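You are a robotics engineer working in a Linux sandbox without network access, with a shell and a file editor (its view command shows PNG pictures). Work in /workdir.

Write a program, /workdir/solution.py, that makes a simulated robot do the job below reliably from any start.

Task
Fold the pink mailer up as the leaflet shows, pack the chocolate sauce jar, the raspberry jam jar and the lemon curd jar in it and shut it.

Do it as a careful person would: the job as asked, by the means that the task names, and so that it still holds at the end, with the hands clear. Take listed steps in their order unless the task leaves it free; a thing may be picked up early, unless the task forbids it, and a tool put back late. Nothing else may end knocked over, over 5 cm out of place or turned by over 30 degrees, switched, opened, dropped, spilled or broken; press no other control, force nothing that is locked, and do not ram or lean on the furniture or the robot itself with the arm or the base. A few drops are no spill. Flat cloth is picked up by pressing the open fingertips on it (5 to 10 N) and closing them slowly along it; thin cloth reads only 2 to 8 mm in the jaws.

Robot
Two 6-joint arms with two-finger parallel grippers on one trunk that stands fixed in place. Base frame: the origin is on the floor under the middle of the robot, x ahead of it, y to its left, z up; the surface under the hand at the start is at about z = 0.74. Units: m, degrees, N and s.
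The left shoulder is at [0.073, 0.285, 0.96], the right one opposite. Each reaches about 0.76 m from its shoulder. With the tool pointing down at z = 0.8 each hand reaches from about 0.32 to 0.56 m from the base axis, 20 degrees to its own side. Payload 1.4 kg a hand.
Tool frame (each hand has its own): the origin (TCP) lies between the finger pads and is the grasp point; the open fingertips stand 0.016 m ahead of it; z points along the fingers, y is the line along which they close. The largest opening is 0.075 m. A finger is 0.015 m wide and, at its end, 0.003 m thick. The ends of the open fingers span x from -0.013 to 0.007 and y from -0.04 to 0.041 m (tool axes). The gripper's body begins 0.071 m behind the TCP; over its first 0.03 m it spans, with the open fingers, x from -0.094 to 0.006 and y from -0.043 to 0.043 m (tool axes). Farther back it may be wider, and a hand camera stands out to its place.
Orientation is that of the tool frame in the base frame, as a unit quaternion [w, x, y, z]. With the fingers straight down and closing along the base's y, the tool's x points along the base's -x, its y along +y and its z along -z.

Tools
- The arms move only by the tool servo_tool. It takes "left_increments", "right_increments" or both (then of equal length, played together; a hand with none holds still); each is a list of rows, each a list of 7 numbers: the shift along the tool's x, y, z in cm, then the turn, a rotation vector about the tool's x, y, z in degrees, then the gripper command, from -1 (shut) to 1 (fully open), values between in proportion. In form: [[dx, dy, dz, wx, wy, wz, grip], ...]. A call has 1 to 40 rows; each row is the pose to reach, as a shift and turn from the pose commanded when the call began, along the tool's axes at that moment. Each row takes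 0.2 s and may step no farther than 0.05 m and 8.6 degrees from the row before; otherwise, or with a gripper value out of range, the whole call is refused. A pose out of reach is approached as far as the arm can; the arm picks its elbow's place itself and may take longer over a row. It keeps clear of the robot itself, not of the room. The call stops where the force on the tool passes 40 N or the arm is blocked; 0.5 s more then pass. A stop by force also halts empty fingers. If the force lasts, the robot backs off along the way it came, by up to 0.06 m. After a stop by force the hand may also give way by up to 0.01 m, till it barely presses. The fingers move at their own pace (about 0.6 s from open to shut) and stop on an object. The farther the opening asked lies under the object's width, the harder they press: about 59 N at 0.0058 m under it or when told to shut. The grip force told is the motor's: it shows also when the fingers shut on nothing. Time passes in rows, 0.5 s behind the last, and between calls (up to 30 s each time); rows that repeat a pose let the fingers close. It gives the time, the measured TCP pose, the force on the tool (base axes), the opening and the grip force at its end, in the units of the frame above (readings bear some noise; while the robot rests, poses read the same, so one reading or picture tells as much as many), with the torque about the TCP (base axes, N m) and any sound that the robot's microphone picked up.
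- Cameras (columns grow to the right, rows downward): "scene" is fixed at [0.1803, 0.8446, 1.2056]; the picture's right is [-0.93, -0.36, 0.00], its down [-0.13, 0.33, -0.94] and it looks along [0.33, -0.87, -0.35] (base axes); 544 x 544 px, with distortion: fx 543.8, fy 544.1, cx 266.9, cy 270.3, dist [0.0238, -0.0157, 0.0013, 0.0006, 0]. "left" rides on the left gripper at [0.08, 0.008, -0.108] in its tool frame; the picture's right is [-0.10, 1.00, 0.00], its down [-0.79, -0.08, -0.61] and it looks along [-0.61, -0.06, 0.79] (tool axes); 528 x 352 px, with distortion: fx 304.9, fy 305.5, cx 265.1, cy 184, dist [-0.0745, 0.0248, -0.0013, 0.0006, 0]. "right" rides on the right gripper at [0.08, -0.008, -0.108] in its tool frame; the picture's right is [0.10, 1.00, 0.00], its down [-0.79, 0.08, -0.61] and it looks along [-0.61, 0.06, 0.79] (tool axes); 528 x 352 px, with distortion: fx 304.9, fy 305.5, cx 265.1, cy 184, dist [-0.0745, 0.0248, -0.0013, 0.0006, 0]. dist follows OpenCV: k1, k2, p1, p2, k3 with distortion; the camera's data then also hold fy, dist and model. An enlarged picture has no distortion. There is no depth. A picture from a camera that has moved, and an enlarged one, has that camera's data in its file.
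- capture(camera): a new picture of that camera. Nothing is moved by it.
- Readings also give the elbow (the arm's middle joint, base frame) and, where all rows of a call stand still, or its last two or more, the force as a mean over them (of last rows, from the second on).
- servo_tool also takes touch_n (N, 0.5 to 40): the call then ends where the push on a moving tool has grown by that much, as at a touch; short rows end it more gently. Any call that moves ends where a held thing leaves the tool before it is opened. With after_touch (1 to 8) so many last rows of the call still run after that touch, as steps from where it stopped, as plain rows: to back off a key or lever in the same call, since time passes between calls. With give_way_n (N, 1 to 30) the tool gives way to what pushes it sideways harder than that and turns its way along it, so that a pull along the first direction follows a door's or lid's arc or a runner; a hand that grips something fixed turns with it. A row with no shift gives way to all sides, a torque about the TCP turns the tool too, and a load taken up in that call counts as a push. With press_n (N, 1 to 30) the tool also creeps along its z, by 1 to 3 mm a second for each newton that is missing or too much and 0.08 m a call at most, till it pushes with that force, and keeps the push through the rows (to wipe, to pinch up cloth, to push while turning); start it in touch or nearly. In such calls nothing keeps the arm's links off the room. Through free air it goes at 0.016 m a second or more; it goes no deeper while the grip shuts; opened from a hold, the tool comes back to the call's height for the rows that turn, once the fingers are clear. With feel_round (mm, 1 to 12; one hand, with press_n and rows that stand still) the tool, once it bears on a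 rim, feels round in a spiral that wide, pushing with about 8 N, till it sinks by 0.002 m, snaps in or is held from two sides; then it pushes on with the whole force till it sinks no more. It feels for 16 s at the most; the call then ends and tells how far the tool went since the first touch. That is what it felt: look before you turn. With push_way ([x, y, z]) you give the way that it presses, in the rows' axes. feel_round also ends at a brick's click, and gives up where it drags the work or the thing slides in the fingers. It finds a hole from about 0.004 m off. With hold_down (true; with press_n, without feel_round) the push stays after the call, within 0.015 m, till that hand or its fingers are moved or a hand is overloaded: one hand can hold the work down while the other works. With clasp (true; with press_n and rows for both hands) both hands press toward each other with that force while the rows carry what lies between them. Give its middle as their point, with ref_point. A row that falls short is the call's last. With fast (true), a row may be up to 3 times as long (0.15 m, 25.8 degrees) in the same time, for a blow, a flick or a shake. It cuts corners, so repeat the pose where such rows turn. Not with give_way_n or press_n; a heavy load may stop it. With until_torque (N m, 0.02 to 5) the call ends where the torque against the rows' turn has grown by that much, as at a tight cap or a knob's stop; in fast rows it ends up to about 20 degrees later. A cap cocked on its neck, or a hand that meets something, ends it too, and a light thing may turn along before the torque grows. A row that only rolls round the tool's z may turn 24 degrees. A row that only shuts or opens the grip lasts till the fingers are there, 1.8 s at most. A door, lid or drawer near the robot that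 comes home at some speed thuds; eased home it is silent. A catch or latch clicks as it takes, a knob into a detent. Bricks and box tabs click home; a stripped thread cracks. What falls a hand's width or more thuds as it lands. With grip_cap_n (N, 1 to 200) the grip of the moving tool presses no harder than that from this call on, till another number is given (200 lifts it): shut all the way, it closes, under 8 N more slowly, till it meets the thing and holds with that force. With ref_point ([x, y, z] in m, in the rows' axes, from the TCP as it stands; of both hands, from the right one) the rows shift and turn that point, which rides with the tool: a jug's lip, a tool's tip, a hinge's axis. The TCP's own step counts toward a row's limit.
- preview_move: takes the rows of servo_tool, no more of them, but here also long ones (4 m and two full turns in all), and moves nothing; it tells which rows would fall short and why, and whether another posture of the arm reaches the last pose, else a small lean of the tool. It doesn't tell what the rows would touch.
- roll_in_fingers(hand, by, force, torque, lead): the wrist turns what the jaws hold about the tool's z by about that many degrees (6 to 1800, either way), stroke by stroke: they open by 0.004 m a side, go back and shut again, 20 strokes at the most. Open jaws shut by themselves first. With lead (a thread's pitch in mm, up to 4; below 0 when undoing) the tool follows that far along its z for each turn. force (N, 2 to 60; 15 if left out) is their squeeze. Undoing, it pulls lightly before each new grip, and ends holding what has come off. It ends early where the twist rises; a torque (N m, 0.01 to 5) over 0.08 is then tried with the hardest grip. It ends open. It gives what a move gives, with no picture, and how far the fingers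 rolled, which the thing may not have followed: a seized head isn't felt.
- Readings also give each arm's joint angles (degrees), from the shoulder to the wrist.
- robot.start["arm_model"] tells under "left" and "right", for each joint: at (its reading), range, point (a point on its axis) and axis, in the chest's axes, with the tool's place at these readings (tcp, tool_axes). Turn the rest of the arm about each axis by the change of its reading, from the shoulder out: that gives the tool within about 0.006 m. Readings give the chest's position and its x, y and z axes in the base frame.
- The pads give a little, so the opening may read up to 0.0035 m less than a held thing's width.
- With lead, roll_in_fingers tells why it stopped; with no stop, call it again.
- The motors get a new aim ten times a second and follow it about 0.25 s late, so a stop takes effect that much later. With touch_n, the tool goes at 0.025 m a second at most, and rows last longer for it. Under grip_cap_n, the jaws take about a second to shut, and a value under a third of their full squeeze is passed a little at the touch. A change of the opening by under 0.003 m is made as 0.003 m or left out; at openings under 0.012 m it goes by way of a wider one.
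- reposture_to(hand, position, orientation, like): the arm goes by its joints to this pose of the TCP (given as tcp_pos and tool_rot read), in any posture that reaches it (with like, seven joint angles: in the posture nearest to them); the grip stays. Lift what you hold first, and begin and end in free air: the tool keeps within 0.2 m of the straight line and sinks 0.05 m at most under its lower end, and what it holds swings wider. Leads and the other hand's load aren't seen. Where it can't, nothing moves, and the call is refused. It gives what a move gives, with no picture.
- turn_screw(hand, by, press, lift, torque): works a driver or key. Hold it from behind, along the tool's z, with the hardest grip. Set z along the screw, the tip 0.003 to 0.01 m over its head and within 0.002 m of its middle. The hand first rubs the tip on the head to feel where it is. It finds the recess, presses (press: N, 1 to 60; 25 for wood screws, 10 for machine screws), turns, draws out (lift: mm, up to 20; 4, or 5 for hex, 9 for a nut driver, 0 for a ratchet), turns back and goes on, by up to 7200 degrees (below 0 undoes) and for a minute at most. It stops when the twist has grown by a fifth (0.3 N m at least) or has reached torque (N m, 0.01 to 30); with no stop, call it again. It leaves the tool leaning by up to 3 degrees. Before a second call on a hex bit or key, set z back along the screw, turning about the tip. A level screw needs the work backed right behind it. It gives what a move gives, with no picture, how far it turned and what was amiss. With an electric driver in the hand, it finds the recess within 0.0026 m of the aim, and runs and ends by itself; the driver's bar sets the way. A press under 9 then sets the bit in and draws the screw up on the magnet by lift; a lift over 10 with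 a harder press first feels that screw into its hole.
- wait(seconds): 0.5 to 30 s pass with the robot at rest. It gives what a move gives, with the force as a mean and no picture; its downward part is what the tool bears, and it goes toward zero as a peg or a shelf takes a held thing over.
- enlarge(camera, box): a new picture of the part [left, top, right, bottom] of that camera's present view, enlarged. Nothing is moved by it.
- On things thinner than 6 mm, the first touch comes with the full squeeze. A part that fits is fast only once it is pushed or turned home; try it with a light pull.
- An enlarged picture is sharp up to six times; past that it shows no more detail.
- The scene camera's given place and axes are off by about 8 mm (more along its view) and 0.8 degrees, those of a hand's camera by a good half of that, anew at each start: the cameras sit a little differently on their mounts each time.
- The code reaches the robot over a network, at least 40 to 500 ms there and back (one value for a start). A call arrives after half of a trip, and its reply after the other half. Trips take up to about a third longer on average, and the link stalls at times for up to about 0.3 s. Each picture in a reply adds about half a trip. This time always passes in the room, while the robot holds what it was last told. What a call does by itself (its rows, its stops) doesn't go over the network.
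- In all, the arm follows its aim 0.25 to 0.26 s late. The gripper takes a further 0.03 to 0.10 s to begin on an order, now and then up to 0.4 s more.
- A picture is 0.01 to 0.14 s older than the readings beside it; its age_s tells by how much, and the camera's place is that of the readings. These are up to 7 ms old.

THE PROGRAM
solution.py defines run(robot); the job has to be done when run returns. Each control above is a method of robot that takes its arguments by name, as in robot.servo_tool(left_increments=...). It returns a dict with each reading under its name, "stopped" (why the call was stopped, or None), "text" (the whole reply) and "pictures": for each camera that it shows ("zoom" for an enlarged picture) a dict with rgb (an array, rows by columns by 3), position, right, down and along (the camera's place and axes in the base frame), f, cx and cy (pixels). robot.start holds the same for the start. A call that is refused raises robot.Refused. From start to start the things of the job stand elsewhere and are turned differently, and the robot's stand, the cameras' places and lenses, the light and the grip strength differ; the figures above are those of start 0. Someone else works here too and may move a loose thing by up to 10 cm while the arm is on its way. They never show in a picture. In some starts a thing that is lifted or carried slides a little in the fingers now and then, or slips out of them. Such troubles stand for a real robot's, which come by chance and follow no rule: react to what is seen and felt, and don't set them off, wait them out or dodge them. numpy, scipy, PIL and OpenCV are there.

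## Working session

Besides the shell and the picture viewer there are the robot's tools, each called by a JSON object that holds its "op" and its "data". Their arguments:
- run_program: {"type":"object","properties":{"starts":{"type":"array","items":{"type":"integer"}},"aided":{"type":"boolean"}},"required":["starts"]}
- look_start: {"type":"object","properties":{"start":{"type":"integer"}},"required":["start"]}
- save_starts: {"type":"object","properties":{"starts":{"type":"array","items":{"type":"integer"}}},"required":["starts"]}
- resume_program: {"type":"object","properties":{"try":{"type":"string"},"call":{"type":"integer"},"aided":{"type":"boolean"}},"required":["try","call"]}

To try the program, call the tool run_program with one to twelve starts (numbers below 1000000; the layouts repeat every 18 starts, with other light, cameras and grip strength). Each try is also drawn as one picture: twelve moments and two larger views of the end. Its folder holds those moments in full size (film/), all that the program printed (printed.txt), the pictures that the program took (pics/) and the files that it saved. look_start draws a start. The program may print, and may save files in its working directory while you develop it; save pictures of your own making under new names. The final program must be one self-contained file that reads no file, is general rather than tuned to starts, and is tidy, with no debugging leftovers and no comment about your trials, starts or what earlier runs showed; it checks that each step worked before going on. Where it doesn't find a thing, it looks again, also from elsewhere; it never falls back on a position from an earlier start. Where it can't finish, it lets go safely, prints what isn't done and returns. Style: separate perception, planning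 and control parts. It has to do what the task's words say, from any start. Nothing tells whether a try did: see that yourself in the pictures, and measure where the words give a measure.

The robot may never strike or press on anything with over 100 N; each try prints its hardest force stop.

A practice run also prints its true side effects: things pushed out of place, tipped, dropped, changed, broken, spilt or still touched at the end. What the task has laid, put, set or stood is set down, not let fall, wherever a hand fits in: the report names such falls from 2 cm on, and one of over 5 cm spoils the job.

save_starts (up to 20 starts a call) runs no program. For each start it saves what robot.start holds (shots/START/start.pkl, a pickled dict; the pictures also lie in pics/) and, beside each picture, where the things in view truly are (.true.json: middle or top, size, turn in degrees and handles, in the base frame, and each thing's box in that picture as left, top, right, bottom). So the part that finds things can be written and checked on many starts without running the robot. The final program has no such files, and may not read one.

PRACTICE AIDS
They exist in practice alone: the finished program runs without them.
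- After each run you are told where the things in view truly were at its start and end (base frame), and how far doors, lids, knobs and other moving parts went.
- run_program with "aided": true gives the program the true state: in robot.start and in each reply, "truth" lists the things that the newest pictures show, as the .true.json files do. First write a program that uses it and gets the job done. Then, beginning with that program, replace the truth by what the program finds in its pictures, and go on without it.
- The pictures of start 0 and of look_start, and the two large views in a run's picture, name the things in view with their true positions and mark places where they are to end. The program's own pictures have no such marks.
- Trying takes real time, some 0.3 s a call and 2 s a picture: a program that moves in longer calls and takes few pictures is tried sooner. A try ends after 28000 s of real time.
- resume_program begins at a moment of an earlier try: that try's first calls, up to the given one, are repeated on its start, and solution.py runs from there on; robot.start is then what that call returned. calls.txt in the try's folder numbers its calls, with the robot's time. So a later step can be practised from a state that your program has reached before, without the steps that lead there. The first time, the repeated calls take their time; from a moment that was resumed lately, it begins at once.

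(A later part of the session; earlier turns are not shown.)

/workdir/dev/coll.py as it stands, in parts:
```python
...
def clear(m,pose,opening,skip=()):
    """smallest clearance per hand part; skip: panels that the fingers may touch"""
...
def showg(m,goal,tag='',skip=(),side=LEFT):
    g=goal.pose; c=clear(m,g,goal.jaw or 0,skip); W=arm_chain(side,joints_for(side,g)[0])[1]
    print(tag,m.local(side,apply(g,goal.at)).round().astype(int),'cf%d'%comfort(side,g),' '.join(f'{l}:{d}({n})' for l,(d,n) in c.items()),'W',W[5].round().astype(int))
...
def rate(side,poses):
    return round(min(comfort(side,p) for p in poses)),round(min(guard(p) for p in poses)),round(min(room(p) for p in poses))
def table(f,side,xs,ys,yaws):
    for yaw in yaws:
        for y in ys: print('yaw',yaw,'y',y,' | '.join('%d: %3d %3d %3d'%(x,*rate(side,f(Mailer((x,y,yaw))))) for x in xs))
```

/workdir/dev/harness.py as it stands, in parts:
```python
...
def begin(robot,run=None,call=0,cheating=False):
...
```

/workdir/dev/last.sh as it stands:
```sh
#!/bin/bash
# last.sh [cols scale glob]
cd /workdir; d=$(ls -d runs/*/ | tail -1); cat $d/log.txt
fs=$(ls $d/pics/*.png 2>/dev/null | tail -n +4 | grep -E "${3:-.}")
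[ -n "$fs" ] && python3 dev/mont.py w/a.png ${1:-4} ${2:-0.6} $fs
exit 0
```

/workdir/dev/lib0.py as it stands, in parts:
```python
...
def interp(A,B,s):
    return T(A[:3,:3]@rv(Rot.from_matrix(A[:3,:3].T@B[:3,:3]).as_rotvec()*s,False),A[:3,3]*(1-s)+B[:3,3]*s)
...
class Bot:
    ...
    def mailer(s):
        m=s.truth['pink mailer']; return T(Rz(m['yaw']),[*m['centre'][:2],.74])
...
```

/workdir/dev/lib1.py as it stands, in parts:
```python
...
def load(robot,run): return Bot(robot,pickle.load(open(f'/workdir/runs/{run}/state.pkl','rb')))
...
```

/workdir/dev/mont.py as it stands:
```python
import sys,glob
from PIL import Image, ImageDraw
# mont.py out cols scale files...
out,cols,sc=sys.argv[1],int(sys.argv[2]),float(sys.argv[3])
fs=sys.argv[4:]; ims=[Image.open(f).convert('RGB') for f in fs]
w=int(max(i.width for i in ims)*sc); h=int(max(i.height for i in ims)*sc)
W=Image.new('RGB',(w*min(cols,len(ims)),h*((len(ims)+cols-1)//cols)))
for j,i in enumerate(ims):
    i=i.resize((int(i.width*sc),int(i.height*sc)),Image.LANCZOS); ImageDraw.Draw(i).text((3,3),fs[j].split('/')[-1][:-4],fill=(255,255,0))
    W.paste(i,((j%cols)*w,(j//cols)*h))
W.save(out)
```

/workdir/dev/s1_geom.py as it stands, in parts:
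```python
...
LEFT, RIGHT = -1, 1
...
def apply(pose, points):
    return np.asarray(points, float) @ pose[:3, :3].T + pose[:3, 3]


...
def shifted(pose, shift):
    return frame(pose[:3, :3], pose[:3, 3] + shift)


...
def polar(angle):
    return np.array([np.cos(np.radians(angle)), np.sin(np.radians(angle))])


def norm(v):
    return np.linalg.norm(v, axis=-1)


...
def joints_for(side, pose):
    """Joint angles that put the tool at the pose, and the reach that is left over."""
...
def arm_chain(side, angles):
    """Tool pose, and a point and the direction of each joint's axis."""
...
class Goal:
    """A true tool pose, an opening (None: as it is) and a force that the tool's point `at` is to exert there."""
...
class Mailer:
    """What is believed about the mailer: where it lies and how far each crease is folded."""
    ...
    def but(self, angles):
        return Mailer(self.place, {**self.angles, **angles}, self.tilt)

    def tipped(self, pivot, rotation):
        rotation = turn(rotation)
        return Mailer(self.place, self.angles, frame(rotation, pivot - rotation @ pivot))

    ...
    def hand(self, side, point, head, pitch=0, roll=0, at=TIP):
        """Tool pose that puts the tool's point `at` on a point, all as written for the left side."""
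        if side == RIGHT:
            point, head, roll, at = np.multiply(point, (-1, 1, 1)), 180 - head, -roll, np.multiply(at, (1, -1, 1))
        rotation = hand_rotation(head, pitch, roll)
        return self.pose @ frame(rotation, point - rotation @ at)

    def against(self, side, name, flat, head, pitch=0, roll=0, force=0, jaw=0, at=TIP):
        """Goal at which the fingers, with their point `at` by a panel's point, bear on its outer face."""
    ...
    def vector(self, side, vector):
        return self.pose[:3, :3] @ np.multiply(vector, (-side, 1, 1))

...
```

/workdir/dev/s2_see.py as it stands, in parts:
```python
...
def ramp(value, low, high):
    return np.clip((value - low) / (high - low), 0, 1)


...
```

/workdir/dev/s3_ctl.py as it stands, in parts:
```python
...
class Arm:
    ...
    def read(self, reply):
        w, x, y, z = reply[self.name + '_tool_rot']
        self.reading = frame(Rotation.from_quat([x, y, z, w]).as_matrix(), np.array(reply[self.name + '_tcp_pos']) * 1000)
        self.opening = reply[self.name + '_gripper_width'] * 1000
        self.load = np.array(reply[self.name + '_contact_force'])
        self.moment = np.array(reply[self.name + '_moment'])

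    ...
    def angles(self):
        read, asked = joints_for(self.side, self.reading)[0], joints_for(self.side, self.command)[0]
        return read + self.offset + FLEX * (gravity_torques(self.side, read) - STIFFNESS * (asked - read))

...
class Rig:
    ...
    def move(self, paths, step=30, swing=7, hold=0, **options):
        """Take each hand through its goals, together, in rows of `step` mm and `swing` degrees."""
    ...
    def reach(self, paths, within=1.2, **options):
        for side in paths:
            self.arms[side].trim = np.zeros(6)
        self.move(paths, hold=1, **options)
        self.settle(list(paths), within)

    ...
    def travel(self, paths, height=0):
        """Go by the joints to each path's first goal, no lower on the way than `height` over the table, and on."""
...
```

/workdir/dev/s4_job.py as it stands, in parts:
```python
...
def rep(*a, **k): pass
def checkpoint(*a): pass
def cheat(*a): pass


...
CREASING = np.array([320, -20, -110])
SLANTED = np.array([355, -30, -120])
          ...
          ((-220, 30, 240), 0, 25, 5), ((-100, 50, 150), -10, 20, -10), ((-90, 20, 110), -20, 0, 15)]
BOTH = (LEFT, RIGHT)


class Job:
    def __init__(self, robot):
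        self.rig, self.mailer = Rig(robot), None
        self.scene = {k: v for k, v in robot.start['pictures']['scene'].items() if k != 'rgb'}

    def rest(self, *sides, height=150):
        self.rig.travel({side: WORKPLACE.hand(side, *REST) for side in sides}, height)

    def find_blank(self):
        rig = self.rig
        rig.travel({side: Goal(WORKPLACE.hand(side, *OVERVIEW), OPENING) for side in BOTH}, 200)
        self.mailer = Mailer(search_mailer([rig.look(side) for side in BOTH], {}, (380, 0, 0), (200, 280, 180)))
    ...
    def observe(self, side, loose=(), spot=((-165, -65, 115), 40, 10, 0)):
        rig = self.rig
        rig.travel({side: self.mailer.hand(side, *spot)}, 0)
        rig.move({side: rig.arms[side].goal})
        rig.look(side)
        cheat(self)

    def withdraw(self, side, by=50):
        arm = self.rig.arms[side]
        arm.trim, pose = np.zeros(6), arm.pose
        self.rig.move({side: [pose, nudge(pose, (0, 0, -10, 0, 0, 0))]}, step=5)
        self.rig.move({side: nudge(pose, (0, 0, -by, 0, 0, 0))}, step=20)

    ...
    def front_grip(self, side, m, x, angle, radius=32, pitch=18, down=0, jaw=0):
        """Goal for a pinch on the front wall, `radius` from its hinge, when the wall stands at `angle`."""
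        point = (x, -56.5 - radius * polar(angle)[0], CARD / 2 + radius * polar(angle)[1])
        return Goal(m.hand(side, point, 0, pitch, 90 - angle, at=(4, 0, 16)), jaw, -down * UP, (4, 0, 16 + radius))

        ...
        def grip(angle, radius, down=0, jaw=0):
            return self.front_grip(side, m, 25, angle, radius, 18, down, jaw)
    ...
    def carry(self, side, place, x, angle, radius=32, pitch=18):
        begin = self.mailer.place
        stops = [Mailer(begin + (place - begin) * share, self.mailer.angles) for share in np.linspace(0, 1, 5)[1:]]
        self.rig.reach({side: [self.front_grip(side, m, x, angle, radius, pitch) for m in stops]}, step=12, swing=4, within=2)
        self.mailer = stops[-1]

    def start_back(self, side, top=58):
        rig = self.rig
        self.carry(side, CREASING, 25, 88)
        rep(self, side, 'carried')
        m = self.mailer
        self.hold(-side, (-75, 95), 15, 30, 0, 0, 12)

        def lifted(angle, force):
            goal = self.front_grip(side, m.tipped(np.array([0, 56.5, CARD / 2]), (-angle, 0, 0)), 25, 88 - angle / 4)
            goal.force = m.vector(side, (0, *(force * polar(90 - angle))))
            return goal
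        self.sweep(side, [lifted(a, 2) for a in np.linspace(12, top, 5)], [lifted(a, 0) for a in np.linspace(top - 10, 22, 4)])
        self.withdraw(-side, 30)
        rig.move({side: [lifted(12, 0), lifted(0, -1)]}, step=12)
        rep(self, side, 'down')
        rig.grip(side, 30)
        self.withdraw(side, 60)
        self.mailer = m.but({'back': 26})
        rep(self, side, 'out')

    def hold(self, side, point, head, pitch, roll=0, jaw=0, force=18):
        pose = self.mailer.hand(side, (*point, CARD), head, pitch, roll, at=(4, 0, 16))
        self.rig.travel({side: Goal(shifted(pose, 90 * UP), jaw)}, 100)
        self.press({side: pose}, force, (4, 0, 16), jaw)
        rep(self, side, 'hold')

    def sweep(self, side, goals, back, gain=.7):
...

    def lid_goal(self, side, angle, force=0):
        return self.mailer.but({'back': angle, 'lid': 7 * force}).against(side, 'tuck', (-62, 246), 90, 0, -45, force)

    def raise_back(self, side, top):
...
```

View /workdir/runs/033_start9/film.png

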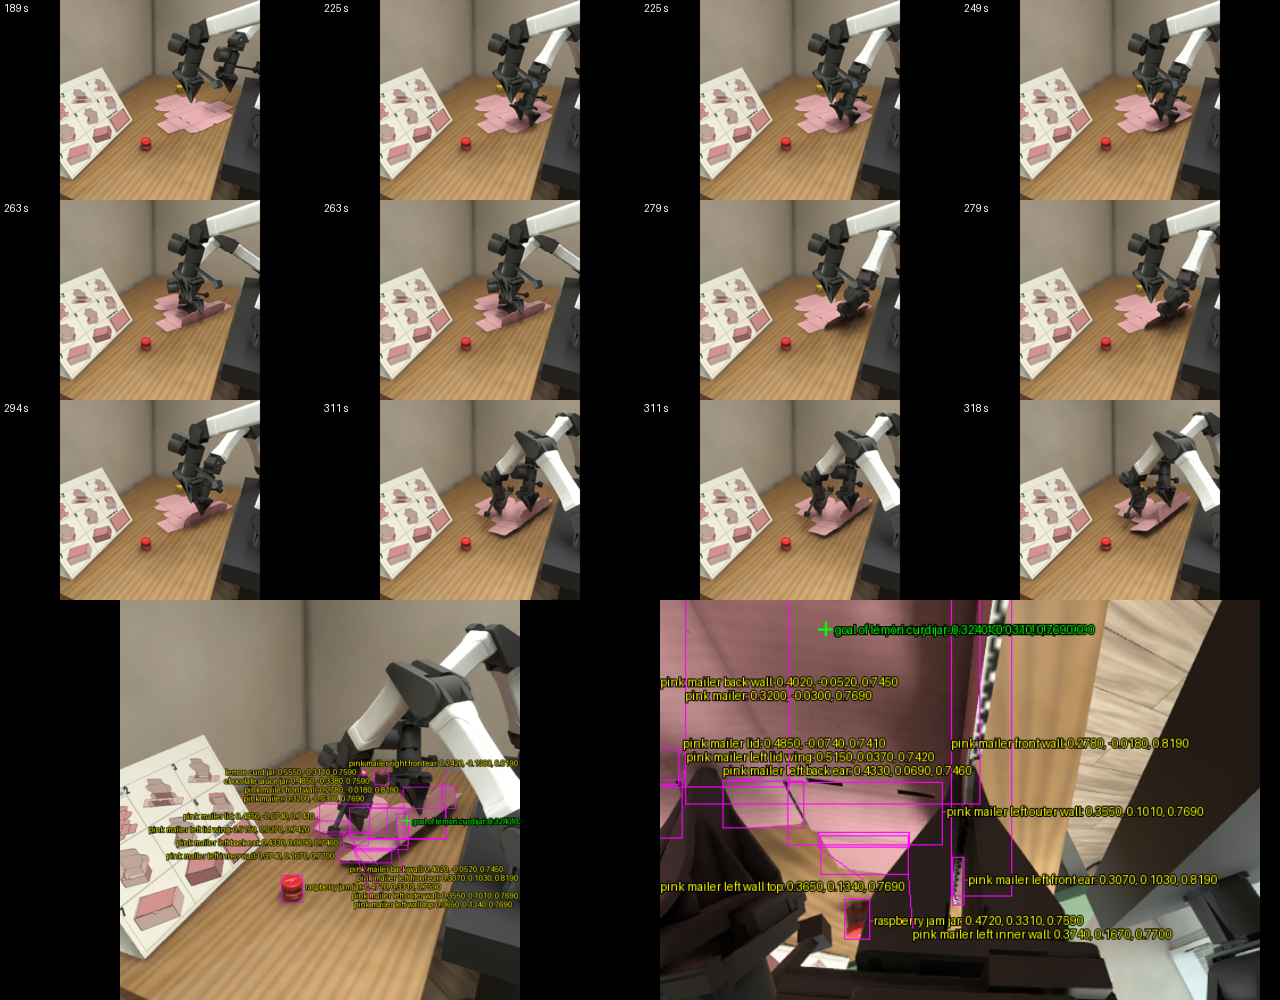

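```bash
cd /workdir && cat >> dev/coll.py <<'E'
def skeleton(side,pose):
    p=arm_chain(side,joints_for(side,pose)[0])[1]
    return {'upper':(p[1],p[2]),'fore':(p[2],p[3]),'link':(p[3],p[4]),'hand':(p[4],apply(pose,(-44,0,-75))),'cam':(apply(pose,(0,0,-117)),apply(pose,(95,0,-117))),'finger':(apply(pose,(-44,0,-75)),apply(pose,(0,0,10)))}
RAD={'upper':40,'fore':35,'link':45,'hand':45,'cam':20,'finger':20}
def gap(pl,pr,n=2):
    A,B=skeleton(LEFT,pl),skeleton(RIGHT,pr); out=[]
    for a in A:
        for b in B:
            d=norm(np.linspace(*A[a],12)[:,None]-np.linspace(*B[b],12)[None]).min()
            out.append((round(d-RAD[a]-RAD[b]),a,b))
    return sorted(out)[:n]
E
cat > w/t1.py <<'E'
import sys; sys.path.insert(0,'/workdir/dev')
from harness import *
from coll import *
job,_,_=pickle.load(open('runs/033_start9/ck_159.pkl','rb'))
m=Mailer(CREASING,{'front':86})
L=m.hand(LEFT,(-75,95,3),15,30,0,at=(4,0,16))
for a in (0,12,23,35,58):
    R=job.front_grip(RIGHT,m.tipped(np.array([0,56.5,1.5]),(-a,0,0)),25,88-a/4).pose
    print(a,gap(L,R,3),joints_for(RIGHT,R)[0]); 
    if a==12:
        for s,p in ((LEFT,L),(RIGHT,R)): print(arm_chain(s,joints_for(s,p)[0])[1].round(), p[:3,3])
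E
python3 w/t1.py; ls runs/033_start9/film
```

```text
0 [(70, 'hand', 'hand'), (78, 'fore', 'link'), (81, 'fore', 'hand')] [-57.1  30.6 111.2  20.2  92.1  12.9]
12 [(49, 'hand', 'hand'), (54, 'link', 'hand'), (55, 'link', 'link')] [-51.7  30.1 105.6  29.1 102.   15.6]
[[  60.  300.  960.]
 [  77.  290.  960.]
 [ 245.  187. 1136.]
 [ 423.   77.  997.]
 [ 439.   67.  925.]
 [ 439.   67.  925.]] [435.3  22.5 758.9]
[[  60. -300.  960.]
 [  73. -284.  960.]
 [ 155. -180. 1188.]
 [ 287.  -12. 1055.]
 [ 299.    3.  984.]
 [ 299.    3.  984.]] [282.9  18.9 813.1]
23 [(29, 'hand', 'hand'), (31, 'link', 'hand'), (34, 'link', 'link')] [-46.6  31.9  98.6  38.2 110.6  18.9]
35 [(9, 'hand', 'hand'), (11, 'link', 'hand'), (23, 'link', 'link')] [-41.   36.5  88.6  49.6 119.4  23.7]
58 [(-14, 'hand', 'hand'), (-9, 'link', 'hand'), (8, 'hand', 'finger')] [-31.5  54.2  58.7  79.  133.3  36.3]
00_189s.png
01_225s.png
02_225s.png
03_249s.png
04_263s.png
05_263s.png
06_279s.png
07_279s.png
08_294s.png
09_311s.png
10_311s.png
11_318s.png
```

```bash
cd /workdir && cat > w/t1.py <<'E'
import sys; sys.path.insert(0,'/workdir/dev')
from harness import *
from coll import *
job,_,_=pickle.load(open('runs/033_start9/ck_159.pkl','rb'))
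m=Mailer(CREASING,{'front':86})
for Ls in (((-65,100,3),15,30,0),((-65,100,3),0,40,0),((-65,100,3),20,40,0),((-65,100,3),90,10,-35),((-65,100,3),45,35,-20)):
  L=m.hand(LEFT,*Ls,at=(4,0,16)); print(Ls,rate(LEFT,[L]),clear(m,L,0))
  for p in (18,30):
    for a in (23,40):
        R=job.front_grip(RIGHT,m.tipped(np.array([0,56.5,1.5]),(-a,0,0)),-70,88-a/4,32,p).pose
        print('   ',p,a,gap(L,R,2),rate(RIGHT,[R]))
m=Mailer(SLANTED)
for x in (25,-25,-70):
    print(x,[rate(RIGHT,[job.front_grip(RIGHT,m,x,a,r,18).pose]) for a,r in ((40,0),(62,32),(90,5),(153,32))])
E
python3 w/t1.py
```

```text
((-65, 100, 3), 15, 30, 0) (34, 235, 121) {'tip': (0, 'back'), 'finger': (8, 'back'), 'body': (74, 'base'), 'cam': (51, 'left inner wall')}
    18 23 [(88, 'hand', 'hand'), (103, 'link', 'hand')] (53, 61, 283)
    18 40 [(71, 'hand', 'hand'), (84, 'link', 'hand')] (36, 101, 243)
    30 23 [(104, 'hand', 'hand'), (122, 'link', 'hand')] (41, 49, 292)
    30 40 [(89, 'hand', 'hand'), (104, 'link', 'hand')] (48, 84, 251)
((-65, 100, 3), 0, 40, 0) (29, 234, 81) {'tip': (0, 'back'), 'finger': (7, 'back'), 'body': (65, 'left back ear'), 'cam': (29, 'table')}
    18 23 [(102, 'hand', 'hand'), (127, 'finger', 'hand')] (53, 61, 283)
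    18 40 [(88, 'hand', 'hand'), (112, 'hand', 'finger')] (36, 101, 243)
    30 23 [(119, 'hand', 'hand'), (138, 'hand', 'finger')] (41, 49, 292)
    30 40 [(106, 'hand', 'hand'), (123, 'hand', 'finger')] (48, 84, 251)
((-65, 100, 3), 20, 40, 0) (44, 238, 122) {'tip': (0, 'back'), 'finger': (7, 'back'), 'body': (65, 'left back ear'), 'cam': (26, 'left inner wall')}
    18 23 [(97, 'hand', 'hand'), (120, 'link', 'hand')] (53, 61, 283)
    18 40 [(84, 'hand', 'hand'), (107, 'hand', 'finger')] (36, 101, 243)
    30 23 [(114, 'hand', 'hand'), (133, 'hand', 'finger')] (41, 49, 292)
    30 40 [(102, 'hand', 'hand'), (118, 'hand', 'finger')] (48, 84, 251)
((-65, 100, 3), 90, 10, -35) (28, 185, 55) {'tip': (0, 'back'), 'finger': (5, 'back'), 'body': (45, 'left back ear'), 'cam': (45, 'left front ear')}
    18 23 [(134, 'cam', 'hand'), (153, 'hand', 'hand')] (53, 61, 283)
    18 40 [(137, 'hand', 'hand'), (143, 'cam', 'hand')] (36, 101, 243)
    30 23 [(154, 'cam', 'hand'), (162, 'cam', 'finger')] (41, 49, 292)
    30 40 [(155, 'hand', 'hand'), (161, 'cam', 'finger')] (48, 84, 251)
((-65, 100, 3), 45, 35, -20) (36, 213, 89) {'tip': (0, 'back'), 'finger': (5, 'back'), 'body': (51, 'left back ear'), 'cam': (29, 'left inner wall')}
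    18 23 [(122, 'hand', 'hand'), (141, 'link', 'hand')] (53, 61, 283)
    18 40 [(106, 'hand', 'hand'), (125, 'link', 'hand')] (36, 101, 243)
    30 23 [(138, 'hand', 'hand'), (158, 'hand', 'finger')] (41, 49, 292)
    30 40 [(123, 'hand', 'hand'), (142, 'hand', 'finger')] (48, 84, 251)
25 [(37, 0, 260), (53, 20, 280), (52, 77, 227), (9, 179, 97)]
-25 [(37, -17, 285), (55, -1, 305), (56, 52, 252), (17, 154, 132)]
-70 [(36, -40, 307), (43, -13, 327), (44, 30, 274), (18, 131, 159)]
```

```bash
cd /workdir && python3 - <<'E'
s=open('dev/s4_job.py').read()
a=s.index("    def start_back("); b=s.index("    def hold(")
new='''    def regrip(self, side, x, angle, radius=32, pitch=18):
        """Slide the pinch along the front wall."""
        rig = self.rig
        rig.grip(side, 20)
        rig.reach({side: self.front_grip(side, self.mailer, x, angle, radius, pitch, 0, 20)}, step=20, within=2.5)
        rig.grip(side, 0, 60)
        rep(self, side, 'regripped')

    def start_back(self, side, top=46, x=-55):
        rig = self.rig
        self.regrip(side, x, 86)
        self.carry(side, CREASING, x, 86)
        rep(self, side, 'carried')
        m = self.mailer
        self.hold(-side, (-65, 100), 45, 35, -20, 0, 14)

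        def lifted(angle, force):
            goal = self.front_grip(side, m.tipped(np.array([0, 56.5, CARD / 2]), (-angle, 0, 0)), x, 86)
            goal.force = m.vector(side, (0, *(force * polar(90 - angle))))
            return goal
        self.sweep(side, [lifted(a, 2) for a in np.linspace(12, top, 4)], [lifted(a, 0) for a in np.linspace(top - 10, 20, 3)])
        self.withdraw(-side, 30)
        rig.move({side: [lifted(12, 0), lifted(0, -1)]}, step=12)
        rep(self, side, 'down')
        rig.grip(side, 30)
        self.withdraw(side, 60)
        self.mailer = m.but({'back': 18})
        rep(self, side, 'out')

'''
s=s[:a]+new+s[b:]
open('dev/s4_job.py','w').write(s)
E
cat > solution.py <<'E'
import sys; sys.path.insert(0,'/workdir/dev')
from harness import *
@guarded
def run(robot):
    job=begin(robot,'033_start9',159,True); cheat(job)
    job.start_back(RIGHT); job.observe(RIGHT); checkpoint(job,'back started')
    job.hold(LEFT,(-70,-8),15,30,0,56); 
    job.raise_back(RIGHT,100); job.withdraw(LEFT,90); job.observe(RIGHT); checkpoint(job,'back 100')
    job.hold(LEFT,(-200,0),20,30,0,70,20); job.raise_back(RIGHT,150); job.withdraw(LEFT,90); job.observe(RIGHT); checkpoint(job,'back 150')
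E
```

```text
(no output)
```

{"op": "resume_program", "data": {"try": "033_start9", "call": 159, "aided": true}}

```text
start 9: the program ran to its end; ended at 418 s after 68 calls; force stops 0; side effects: mailer right front ear is still touched; mailer flap is still touched; mailer left inner is still touched; mailer left dust is still touched; picture: runs/034_start9/film.png
truly, at the start (base frame, m): pink mailer middle [0.32, 0.003, 0.741], turned -96.0 degrees; chocolate sauce jar middle [0.465, -0.246, 0.759], turned 82.0 degrees; pink mailer inside top [0.324, 0.003, 0.743], turned -96.0 degrees; raspberry jam jar middle [0.472, 0.331, 0.759], turned -133.0 degrees; lemon curd jar middle [0.571, -0.195, 0.759], turned -107.0 degrees; pink mailer left outer wall middle [0.333, 0.137, 0.741], turned to -0.0 degrees (shut 90.0, open 0.0); pink mailer left wall top middle [0.337, 0.172, 0.741], turned to 0.0 degrees (shut 90.0, open 0.0); pink mailer left front ear middle [0.246, 0.136, 0.741], turned to -0.0 degrees (shut 90.0, open 0.0); pink mailer left inner wall middle [0.341, 0.206, 0.741], turned to 0.0 degrees (shut 90.0, open 0.0); pink mailer left back ear middle [0.419, 0.119, 0.741], turned to 0.0 degrees (shut 90.0, open 0.0); pink mailer front wall middle [0.232, 0.012, 0.741], turned to 0.0 degrees (shut 90.0, open 0.0); pink mailer back wall middle [0.407, -0.006, 0.741], turned to -0.0 degrees (shut 90.0, open 0.0); pink mailer left lid wing middle [0.505, 0.1, 0.741], turned to 0.0 degrees (shut 90.0, open 0.0); pink mailer right inner wall middle [0.299, -0.2, 0.741], turned to 0.0 degrees (shut 90.0, open 0.0); pink mailer lid middle [0.493, -0.015, 0.741], turned to -0.0 degrees (shut 90.0, open 0.0); pink mailer right wall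 top middle [0.302, -0.166, 0.741], turned to 0.0 degrees (shut 90.0, open 0.0)
truly, at the end (base frame, m): pink mailer middle [0.292, -0.008, 0.742], turned -123.0 degrees; chocolate sauce jar middle [0.485, -0.338, 0.759], turned 82.0 degrees; pink mailer inside top [0.296, -0.01, 0.744], turned -123.0 degrees; raspberry jam jar middle [0.472, 0.331, 0.759], turned -133.0 degrees; lemon curd jar middle [0.553, -0.258, 0.759], turned -106.0 degrees; pink mailer left inner wall middle [0.405, 0.162, 0.741], turned to 1.0 degrees (shut 90.0, open 0.0); pink mailer left wall top middle [0.386, 0.134, 0.741], turned to 0.5 degrees (shut 90.0, open 0.0); pink mailer tuck flap middle [0.205, 0.048, 0.861], turned to 1.8 degrees (shut 90.0, open 0.0); pink mailer left outer wall middle [0.367, 0.105, 0.742], turned to -1.9 degrees (shut 90.0, open 0.0); pink mailer left back ear middle [0.391, 0.077, 0.765], turned to -1.4 degrees (shut 90.0, open 0.0); pink mailer right lid wing middle [0.2, -0.086, 0.815], turned to 0.3 degrees (shut 90.0, open 0.0); pink mailer lid middle [0.263, 0.01, 0.816], turned to 11.3 degrees (shut 90.0, open 0.0); pink mailer left front ear middle [0.305, 0.132, 0.772], turned to -8.7 degrees (shut 90.0, open 0.0); pink mailer right front ear middle [0.169, -0.077, 0.77], turned to -5.5 degrees (shut 90.0, open 0.0); pink mailer front wall middle [0.24, 0.026, 0.773], turned to 78.4 degrees (shut 90.0, open 0.0); pink mailer left lid wing middle [0.33, 0.099, 0.829], turned to -36.8 degrees (shut 90.0, open 0.0)
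truly, parts that move: pink mailer left outer wall turns from 90 (shut) to 0 (open) degrees: -0 at the start, -2 to 2.3 on the way, -1.9 at the end; pink mailer left wall top turns from 90 (shut) to 0 (open) degrees: 0 at the start, -0.6 to 0.5 on the way, 0.5 at the end; pink mailer left front ear turns from 90 (shut) to 0 (open) degrees: -0 at the start, -22 to -0 on the way, -8.7 at the end; pink mailer left inner wall turns from 90 (shut) to 0 (open) degrees: 0 at the start, 0 to 1 on the way, 1 at the end; pink mailer left back ear turns from 90 (shut) to 0 (open) degrees: 0 at the start, -1.4 to 0.4 on the way, -1.4 at the end; pink mailer front wall turns from 90 (shut) to 0 (open) degrees: 0 at the start, 0 to 147.4 on the way, 78.4 at the end; pink mailer back wall turns from 90 (shut) to 0 (open) degrees: -0 at the start, -0.2 to 104.4 on the way, 104.4 at the end; pink mailer left lid wing turns from 90 (shut) to 0 (open) degrees: 0 at the start, -36.8 to 0.7 on the way, -36.8 at the end
```

```bash
cd /workdir && dev/last.sh 3 0.8
```

```text
#163 regripped r [-52 -59  34] miss [1 0 0] w2/56 F [ 0  1 -1] (358 -34 -119) lfe:-9 front:85 rfe:-9
#165 carried r [-52 -59  35] miss [0 0 0] w2/56 F [0 0 0] (320 -23 -110) lfe:-9 front:85 rfe:-9
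#171 hold l [-62 107   6] miss [-2 -4 -1] w0/42 F [ 0  0 14] (320 -23 -110) lfe:-9 front:85 rfe:-9
#172 sweep r [-52 -49  56] miss [ 1 -1  2] w2/56 F [-1 -1 -3] (320 -23 -110 tilt11) lfe:-9 front:86 back:11 rfe:-9
#174 sweep r [-52 -20  94] miss [1 0 0] w2/56 F [-1 -1 -3] (328 -26 -110 tilt32) lfe:-9 front:88 back:29 lid:4 rfe:-9
#176 sweep r [-53   0 108] miss [ 2  1 -1] w2/56 F [-2 -2 -3] (335 -29 -109 tilt43) low:-2 lfe:-9 front:88 back:40 lid:4 rfe:-9
#177 sprung r [-51 -40  72] miss [0 0 0] w2/56 F [1 1 0] (323 -25 -109 tilt19) lfe:-9 front:87 back:19 rfe:-9
#180 down r [-51 -58  35] miss [ 0  0 -1] w2/56 F [1 0 1] (320 -23 -109) lfe:-9 front:86 back:15 rfe:-9
#183 out r [-72 -64  90] miss [2 1 2] w30/0 F [-1  0  0] (320 -24 -109 tilt14) lfe:-9 front:78 back:14 rfe:-9
== CK 186 back started t=336.9 (319 -24 -109 tilt14) lfe:-9 front:78 back:14 rfe:-9
   believed [ 323.5  -23.6 -109. ] front:78 back:14 lfe:-9 rfe:-9
#190 hold l [-68  -3   5] miss [ 1 -4  0] w56/0 F [ 0  1 19] (317 -24 -109) lfe:-9 front:77 back:14 rfe:-9
#195 under r [-60 274   5] miss [ -2 -23 -24] w0/41 F [-6  2 16] (317 -23 -109) lfe:-9 front:77 back:14 rfe:-9
#196 sweep r [-62 239   5] miss [ 0 13 17] w0/41 F [-3  2  4] (318 -23 -108) lfe:-9 front:77 back:17 rfe:-9
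#198 sweep r [-68 190 100] miss [ 6 21 18] w0/40 F [-1  3 -3] (320 -23 -107) lfe:-9 front:77 back:39 lid:8 rfe:-9
#200 sweep r [-58 134 180] miss [-4  0 -5] w0/40 F [-1  3  0] (323 -22 -106) lfe:-9 front:77 back:65 lid:9 rfe:-9 tuck:2
#202  > the left forearm leant on something, up to 4 N
#202 sweep r [-65  75 194] miss [  3 -25  -3] w0/40 F [-2  7  1] (316 -22 -110) lfe:-9 front:77 back:78 lid:9 rfe:-9 tuck:8
#203  > the left forearm leant on something, up to 9 N
#204  > the left forearm leant on something, up to 12 N
#204 sweep r [-60  36 192] miss [ -2 -24  -6] w0/40 F [-7  9  5] (293 -9 -123) low:2 lfe:-9 front:78 back:78 lid:10 rfe:-9 tuck:5
#205  > the left forearm leant on something, up to 9 N
#205 sprung r [-62 226  95] miss [ 0  0 -1] w0/41 F [ 0 -3  1] (292 -8 -123) lfe:-9 front:79 back:39 rfe:-9
== CK 211 back 100 t=387.2 (293 -8 -123) lfe:-9 front:78 back:38 rfe:-6
   believed [ 297.5   -7.6 -123. ] front:78 back:38 lfe:-9 rfe:-6
#216 hold l [-197    3    5] miss [ 1 -2  0] w70/0 F [ 1  0 22] (293 -8 -123) lfe:-9 front:78 back:38 rfe:-6
#218 under r [-62 243  61] miss [ 0  0 -1] w0/40 F [-1 -3  0] (293 -8 -123) lfe:-9 front:78 back:38 rfe:-6
#219 sweep r [-62 214 110] miss [0 0 3] w0/41 F [ 0  1 -1] (293 -8 -123) lfe:-9 front:78 back:45 rfe:-6
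#221 sweep r [-61 104 187] miss [-1  0 -1] w0/40 F [0 2 0] (293 -8 -123) lfe:-9 front:78 back:74 lid:6 rfe:-6 tuck:2
#223 sweep r [-63  -3 182] miss [1 1 0] w0/41 F [0 1 1] (293 -8 -123) lfe:-9 front:78 back:104 lid:7 rfe:-6 tuck:2
#225 sweep r [-60 -83 129] miss [-2 -3 -3] w0/41 F [0 3 2] (292 -8 -123) low:-2 lfe:-9 front:78 back:104 lW:-30 lid:8 rfe:-6 tuck:2
#226  > right hand OOR: row 2 (row 2: the arm would meet the robot's body; short by 0.005 m and 0.0 degrees)
#227  > right hand OOR: row 1 (row 1: the arm would meet the robot's body; short by 0.006 m and 3.0 degrees)
FAILED File "/workdir/dev/s3_ctl.py", line 132, in follow
    self.move({side: goal}, **options)
    ~~~~~~~~~^^^^^^^^^^^^^^^^^^^^^^^^^
  File "/workdir/dev/s3_ctl.py", line 80, in move
    rows = rows[self.play(rows[:40], options):]
                ~~~~~~~~~^^^^^^^^^^^^^^^^^^^^
  File "/workdir/dev/s3_ctl.py", line 109, in play
    raise Trouble(stopped or 'a pose was out of reach')
s3_ctl.Trouble: a pose was out of reach
```

View /workdir/runs/034_start9/film.png

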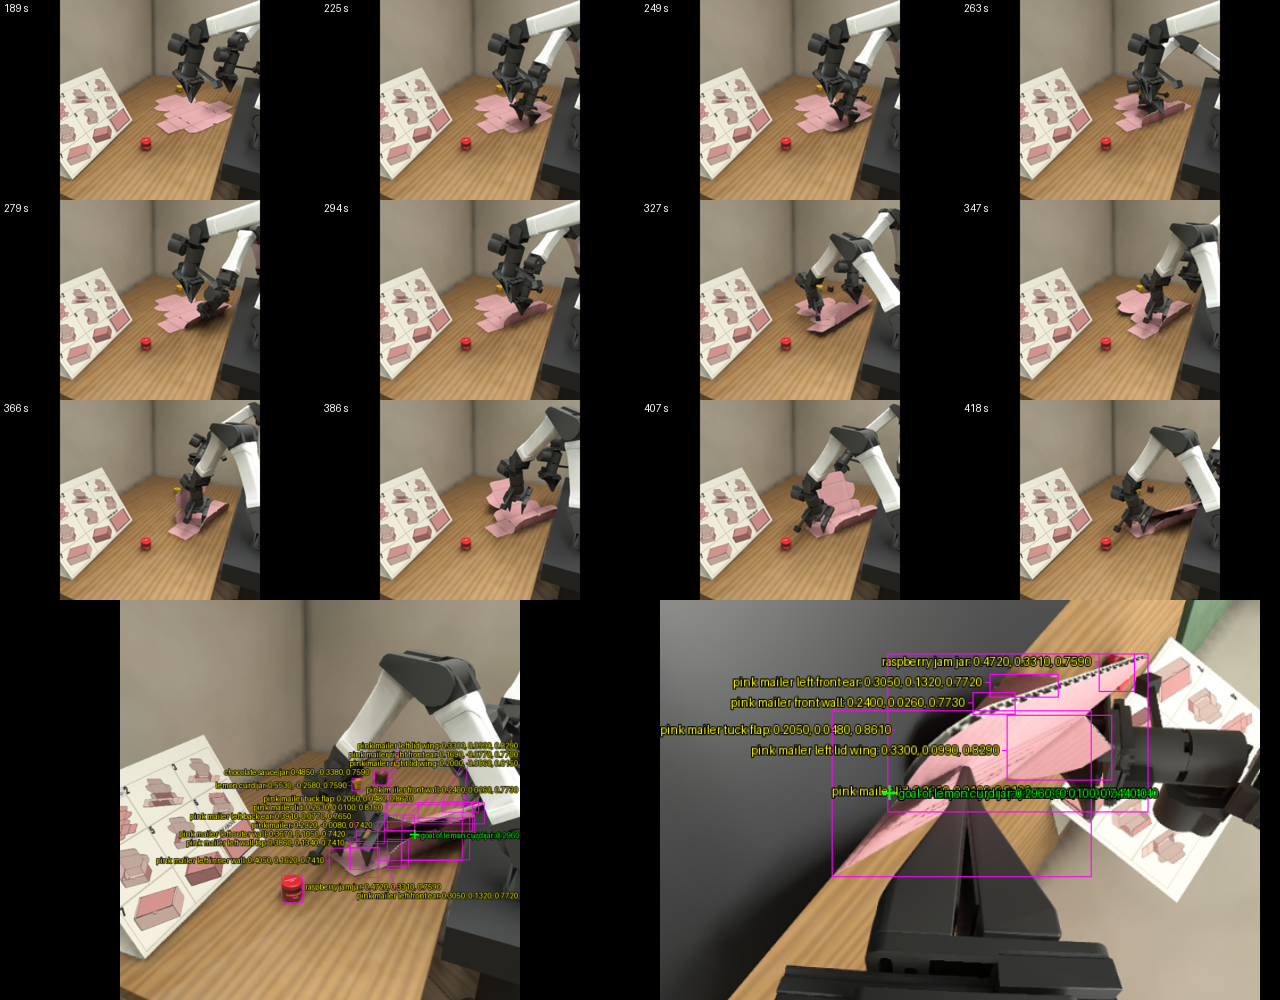

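```bash
cd /workdir
cat > w/t1.py <<'E'
import sys; sys.path.insert(0,'/workdir/dev')
from harness import *
from coll import *
m=Mailer(CREASING,{'front':78})
H=m.hand(LEFT,(-220,5,3),5,32,0,at=(4,0,16))
print(rate(LEFT,[H]))
for a,lid,name,y,head,pitch,roll in ((40,7,'tuck',246,90,0,-45),(75,7,'tuck',246,90,0,-45),(100,7,'tuck',246,85,0,-45),(115,7,'lid',222,55,15,-35),(128,5,'lid',185,30,15,-22),(140,3,'lid',150,15,15,-12),(150,-3,'back',116,10,15,-8),(165,-22,'back',106,10,15,-8)):
    mm=m.but({'back':a,'lid':lid}); g=mm.against(RIGHT,name,(-62,y),head,pitch,roll)
    showg(mm,g,str(a),side=RIGHT,skip=[name]); print('     ',rate(RIGHT,[g.pose]),gap(H,g.pose,1),clear(mm,H,70)['finger'],clear(mm,H,70)['body'])
m=m.but({'back':85})
print('front')
for a,r,roll in ((55,45,12),(75,45,10),(95,45,5),(115,48,0),(135,50,0),(150,50,5),(165,50,10)):
    mm=m.but({'front':a}); g=mm.against(RIGHT,'front',(-50,-56.5-r),10,15,roll)
    showg(mm,g,str(a),side=RIGHT,skip=['front']); print('     ',rate(RIGHT,[g.pose]),gap(H,g.pose,1))
E
python3 w/t1.py
```

```text
(22, 194, 137)
40 [-62 215 112] cf37 tip:29(lid) finger:29(lid) body:42(tuck) cam:79(right wing) W [ 498 -288  981]
      (38, 210, 231) [(296, 'hand', 'finger')] (7, 'left inner wall') (76, 'table')
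75 [-62 101 186] cf49 tip:15(lid) finger:20(lid) body:54(tuck) cam:106(tuck) W [ 391 -249 1055]
      (50, 138, 224) [(256, 'hand', 'finger')] (7, 'left inner wall') (51, 'left wing')
100 [-62  15 186] cf44 tip:16(lid) finger:21(lid) body:58(tuck) cam:108(tuck) W [ 322 -219 1055]
      (45, 124, 261) [(241, 'hand', 'finger')] (7, 'left inner wall') (39, 'left wing')
115 [-62 -19 149] cf43 tip:3(tuck) finger:5(tuck) body:49(tuck) cam:90(tuck) W [ 304 -177 1042]
      (44, 92, 272) [(233, 'hand', 'finger')] (7, 'left inner wall') (36, 'left wing')
128 [-62 -23 103] cf52 tip:23(right wing) finger:23(right wing) body:51(tuck) cam:76(right wing) W [ 319 -127 1016]
      (53, 61, 255) [(215, 'hand', 'hand')] (7, 'left inner wall') (38, 'left wing')
140 [-62 -13  64] cf54 tip:24(right wing) finger:24(right wing) body:56(lid) cam:69(right wing) W [ 315 -100  987]
      (54, 55, 250) [(192, 'hand', 'hand')] (7, 'left inner wall') (54, 'left wing')
150 [-62   7  35] cf54 tip:1(lid) finger:7(lid) body:57(lid) cam:69(right wing) W [326 -98 960]
      (55, 77, 231) [(185, 'hand', 'hand')] (7, 'left inner wall') (68, 'left wing')
165 [-62  10  17] cf53 tip:10(lid) finger:11(lid) body:55(lid) cam:68(right wing) W [328 -99 943]
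      (54, 80, 224) [(184, 'hand', 'hand')] (7, 'left inner wall') (76, 'table')
front
55 [-50 -96  29] cf45 tip:27(table) finger:35(table) body:60(front) cam:86(right front ear) W [176 -19 952]
      (45, -9, 360) [(192, 'hand', 'hand')]
75 [-50 -78  42] cf46 tip:41(table) finger:39(right front ear) body:64(front) cam:91(right front ear) W [199 -28 967]
      (46, 9, 343) [(185, 'hand', 'hand')]
95 [-50 -58  47] cf47 tip:43(base) finger:39(right front ear) body:66(front) cam:92(right front ear) W [232 -43 974]
      (48, 16, 316) [(179, 'hand', 'hand')]
115 [-50 -40  47] cf49 tip:42(base) finger:40(right front ear) body:54(lid) cam:94(right front ear) W [263 -57 974]
      (50, 29, 289) [(175, 'hand', 'hand')]
135 [-50 -24  39] cf50 tip:35(base) finger:42(right front ear) body:37(lid) cam:86(right wing) W [278 -63 967]
      (51, 40, 272) [(172, 'hand', 'hand')]
150 [-50 -15  29] cf49 tip:25(base) finger:33(base) body:37(lid) cam:84(right wing) W [272 -58 956]
      (50, 40, 270) [(169, 'hand', 'hand')]
165 [-50  -9  17] cf48 tip:13(base) finger:21(base) body:40(lid) cam:86(right wing) W [264 -52 942]
      (48, 37, 270) [(167, 'hand', 'hand')]
```

```bash
cd /workdir && python3 - <<'E'
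s=open('dev/s4_job.py').read()
a=s.index("    def lid_goal(")
new='''    def back_goal(self, side, angle, load=0):
        lid, x, y, head, pitch, roll = lookup(BACK_STROKE, angle)
        name = 'tuck' if y > 229 else 'lid' if y > 120 else 'back'
        m = self.mailer.but({'back': angle, 'lid': min(lid, lid * load)})
        return m.against(side, name, (x, y), head, pitch, roll, load * 180 / (y - 56.5))

    def raise_back(self, side, top):
        rig, m = self.rig, self.mailer
        rest, after = m.angles['back'], .58 * (top - 12)
        first = self.back_goal(side, rest - 6).pose
        first = shifted(first, UP * max(0, TABLE + 6 - apply(first, TIP)[2]))
        rig.travel({side: Goal(shifted(first, m.vector(side, (-50, 20, 60))), 0)}, 0)
        rig.reach({side: [shifted(first, m.vector(side, (-40, 0, 5))), first]}, step=20, within=3)
        rep(self, side, 'under')
        self.sweep(side, [self.back_goal(side, a, ramp(a - rest, -10, 40)) for a in stations(rest + 5, top, 14)],
                   [self.back_goal(side, a) for a in stations(top - 8, after - 14, 10)])
        pose = rig.arms[side].goal.pose
        rig.move({side: shifted(pose, m.vector(side, (-70, 0, 60)))})
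        self.mailer = m.but({'back': after})

    def front_goal(self, side, angle, load=0):
        y, roll = lookup(FRONT_STROKE, angle)
        return self.mailer.but({'front': angle}).against(side, 'front', (-35, y), 10, 15, roll, 3.5 * load)

    def raise_front(self, side, top):
        rig, m = self.rig, self.mailer
        rest, after = m.angles['front'], .58 * (top - 12)
        first = self.front_goal(side, rest - 14).pose
        rig.travel({side: Goal(shifted(first, 60 * UP), 0)}, 120)
        rig.reach({side: first}, step=20, within=3)
        self.sweep(side, [self.front_goal(side, a, ramp(a - rest, -10, 40)) for a in stations(rest + 5, top, 16)],
                   [self.front_goal(side, a) for a in stations(top - 8, after - 14, 12)])
        rig.move({side: shifted(rig.arms[side].goal.pose, 60 * UP)})
        self.mailer = m.but({'front': after})
'''
s=s[:a]+new
s=s.replace("BOTH = (LEFT, RIGHT)\n",'''BOTH = (LEFT, RIGHT)
BACK_STROKE = {10: (7, -70, 246, 90, 0, -45), 40: (7, -62, 246, 90, 0, -45), 100: (7, -62, 246, 85, 0, -45),
               115: (7, -62, 220, 55, 15, -35), 128: (5, -62, 185, 30, 15, -22), 140: (3, -62, 145, 15, 15, -12),
               148: (0, -62, 112, 10, 15, -8), 165: (-22, -62, 106, 10, 15, -8)}
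FRONT_STROKE = {55: (-101, 12), 95: (-101, 5), 125: (-106, 0), 165: (-106, 10)}


def lookup(table, key):
    return [np.interp(key, list(table), column) for column in zip(*table.values())]


def stations(begin, end, step):
    return np.linspace(begin, end, int(np.ceil(abs(end - begin) / step)) + 1)
''')
open('dev/s4_job.py','w').write(s)
E
cat > solution.py <<'E'
import sys; sys.path.insert(0,'/workdir/dev')
from harness import *
@guarded
def run(robot):
    job=begin(robot,'034_start9',186,True); cheat(job)
    job.hold(LEFT,(-70,-14),5,35,5,50); 
    job.raise_back(RIGHT,70); job.withdraw(LEFT,90); job.observe(RIGHT); checkpoint(job,'back 70')
    job.hold(LEFT,(-220,0),0,32,0,70,20); job.raise_back(RIGHT,160); job.observe(RIGHT); checkpoint(job,'back 160')
    job.raise_front(RIGHT,162); job.observe(RIGHT); checkpoint(job,'front 162')
E
```

```text
(no output)
```

{"op": "resume_program", "data": {"try": "034_start9", "call": 186, "aided": true}}

```text
start 9: the program ran to its end; ended at 448 s after 62 calls; force stops 0; side effects: mailer left inner is still touched; picture: runs/035_start9/film.png
truly, at the start (base frame, m): pink mailer middle [0.32, 0.003, 0.741], turned -96.0 degrees; chocolate sauce jar middle [0.465, -0.246, 0.759], turned 82.0 degrees; pink mailer inside top [0.324, 0.003, 0.743], turned -96.0 degrees; raspberry jam jar middle [0.472, 0.331, 0.759], turned -133.0 degrees; lemon curd jar middle [0.571, -0.195, 0.759], turned -107.0 degrees; pink mailer left outer wall middle [0.333, 0.137, 0.741], turned to -0.0 degrees (shut 90.0, open 0.0); pink mailer left wall top middle [0.337, 0.172, 0.741], turned to 0.0 degrees (shut 90.0, open 0.0); pink mailer left front ear middle [0.246, 0.136, 0.741], turned to -0.0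 degrees (shut 90.0, open 0.0); pink mailer left inner wall middle [0.341, 0.206, 0.741], turned to 0.0 degrees (shut 90.0, open 0.0); pink mailer left back ear middle [0.419, 0.119, 0.741], turned to 0.0 degrees (shut 90.0, open 0.0); pink mailer front wall middle [0.232, 0.012, 0.741], turned to 0.0 degrees (shut 90.0, open 0.0); pink mailer back wall middle [0.407, -0.006, 0.741], turned to -0.0 degrees (shut 90.0, open 0.0); pink mailer left lid wing middle [0.505, 0.1, 0.741], turned to 0.0 degrees (shut 90.0, open 0.0); pink mailer right inner wall middle [0.299, -0.2, 0.741], turned to 0.0 degrees (shut 90.0, open 0.0); pink mailer lid middle [0.493, -0.015, 0.741], turned to -0.0 degrees (shut 90.0, open 0.0); pink mailer right wall top middle [0.302, -0.166, 0.741], turned to 0.0 degrees (shut 90.0, open 0.0)
truly, at the end (base frame, m): pink mailer middle [0.326, -0.021, 0.742], turned -104.0 degrees; chocolate sauce jar middle [0.485, -0.338, 0.759], turned 82.0 degrees; pink mailer inside top [0.33, -0.022, 0.743], turned -104.0 degrees; raspberry jam jar middle [0.472, 0.331, 0.759], turned -133.0 degrees; lemon curd jar middle [0.555, -0.311, 0.759], turned -107.0 degrees; pink mailer left inner wall middle [0.375, 0.177, 0.741], turned to 0.3 degrees (shut 90.0, open 0.0); pink mailer left wall top middle [0.367, 0.144, 0.741], turned to -0.3 degrees (shut 90.0, open 0.0); pink mailer left outer wall middle [0.358, 0.11, 0.742], turned to -0.0 degrees (shut 90.0, open 0.0); pink mailer left front ear middle [0.293, 0.115, 0.771], turned to -8.7 degrees (shut 90.0, open 0.0); pink mailer left back ear middle [0.419, 0.084, 0.771], turned to -10.7 degrees (shut 90.0, open 0.0); pink mailer right lid wing middle [0.363, -0.149, 0.859], turned to -0.0 degrees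 (shut 90.0, open 0.0); pink mailer right front ear middle [0.233, -0.127, 0.771], turned to -8.7 degrees (shut 90.0, open 0.0); pink mailer left lid wing middle [0.418, 0.075, 0.859], turned to -0.0 degrees (shut 90.0, open 0.0); pink mailer right wall top middle [0.286, -0.186, 0.742], turned to 0.1 degrees (shut 90.0, open 0.0); pink mailer right outer wall middle [0.294, -0.152, 0.742], turned to -0.0 degrees (shut 90.0, open 0.0); pink mailer right inner wall middle [0.277, -0.219, 0.742], turned to -0.1 degrees (shut 90.0, open 0.0)
truly, parts that move: pink mailer left outer wall turns from 90 (shut) to 0 (open) degrees: -0 at the start, -2 to 2.6 on the way, -0 at the end; pink mailer left wall top turns from 90 (shut) to 0 (open) degrees: 0 at the start, -0.3 to 1.1 on the way, -0.3 at the end; pink mailer left front ear turns from 90 (shut) to 0 (open) degrees: -0 at the start, -8.9 to -0 on the way, -8.7 at the end; pink mailer left inner wall turns from 90 (shut) to 0 (open) degrees: 0 at the start, 0 to 0.8 on the way, 0.3 at the end; pink mailer left back ear turns from 90 (shut) to 0 (open) degrees: 0 at the start, -24.1 to 0.4 on the way, -10.7 at the end; pink mailer front wall turns from 90 (shut) to 0 (open) degrees: 0 at the start, 0 to 88.4 on the way, 80.9 at the end; pink mailer back wall turns from 90 (shut) to 0 (open) degrees: -0 at the start, -0 to 148 on the way, 82.5 at the end; pink mailer left lid wing turns from 90 (shut) to 0 (open) degrees: 0 at the start, 0 to 0.7 on the way, -0 at the end
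```

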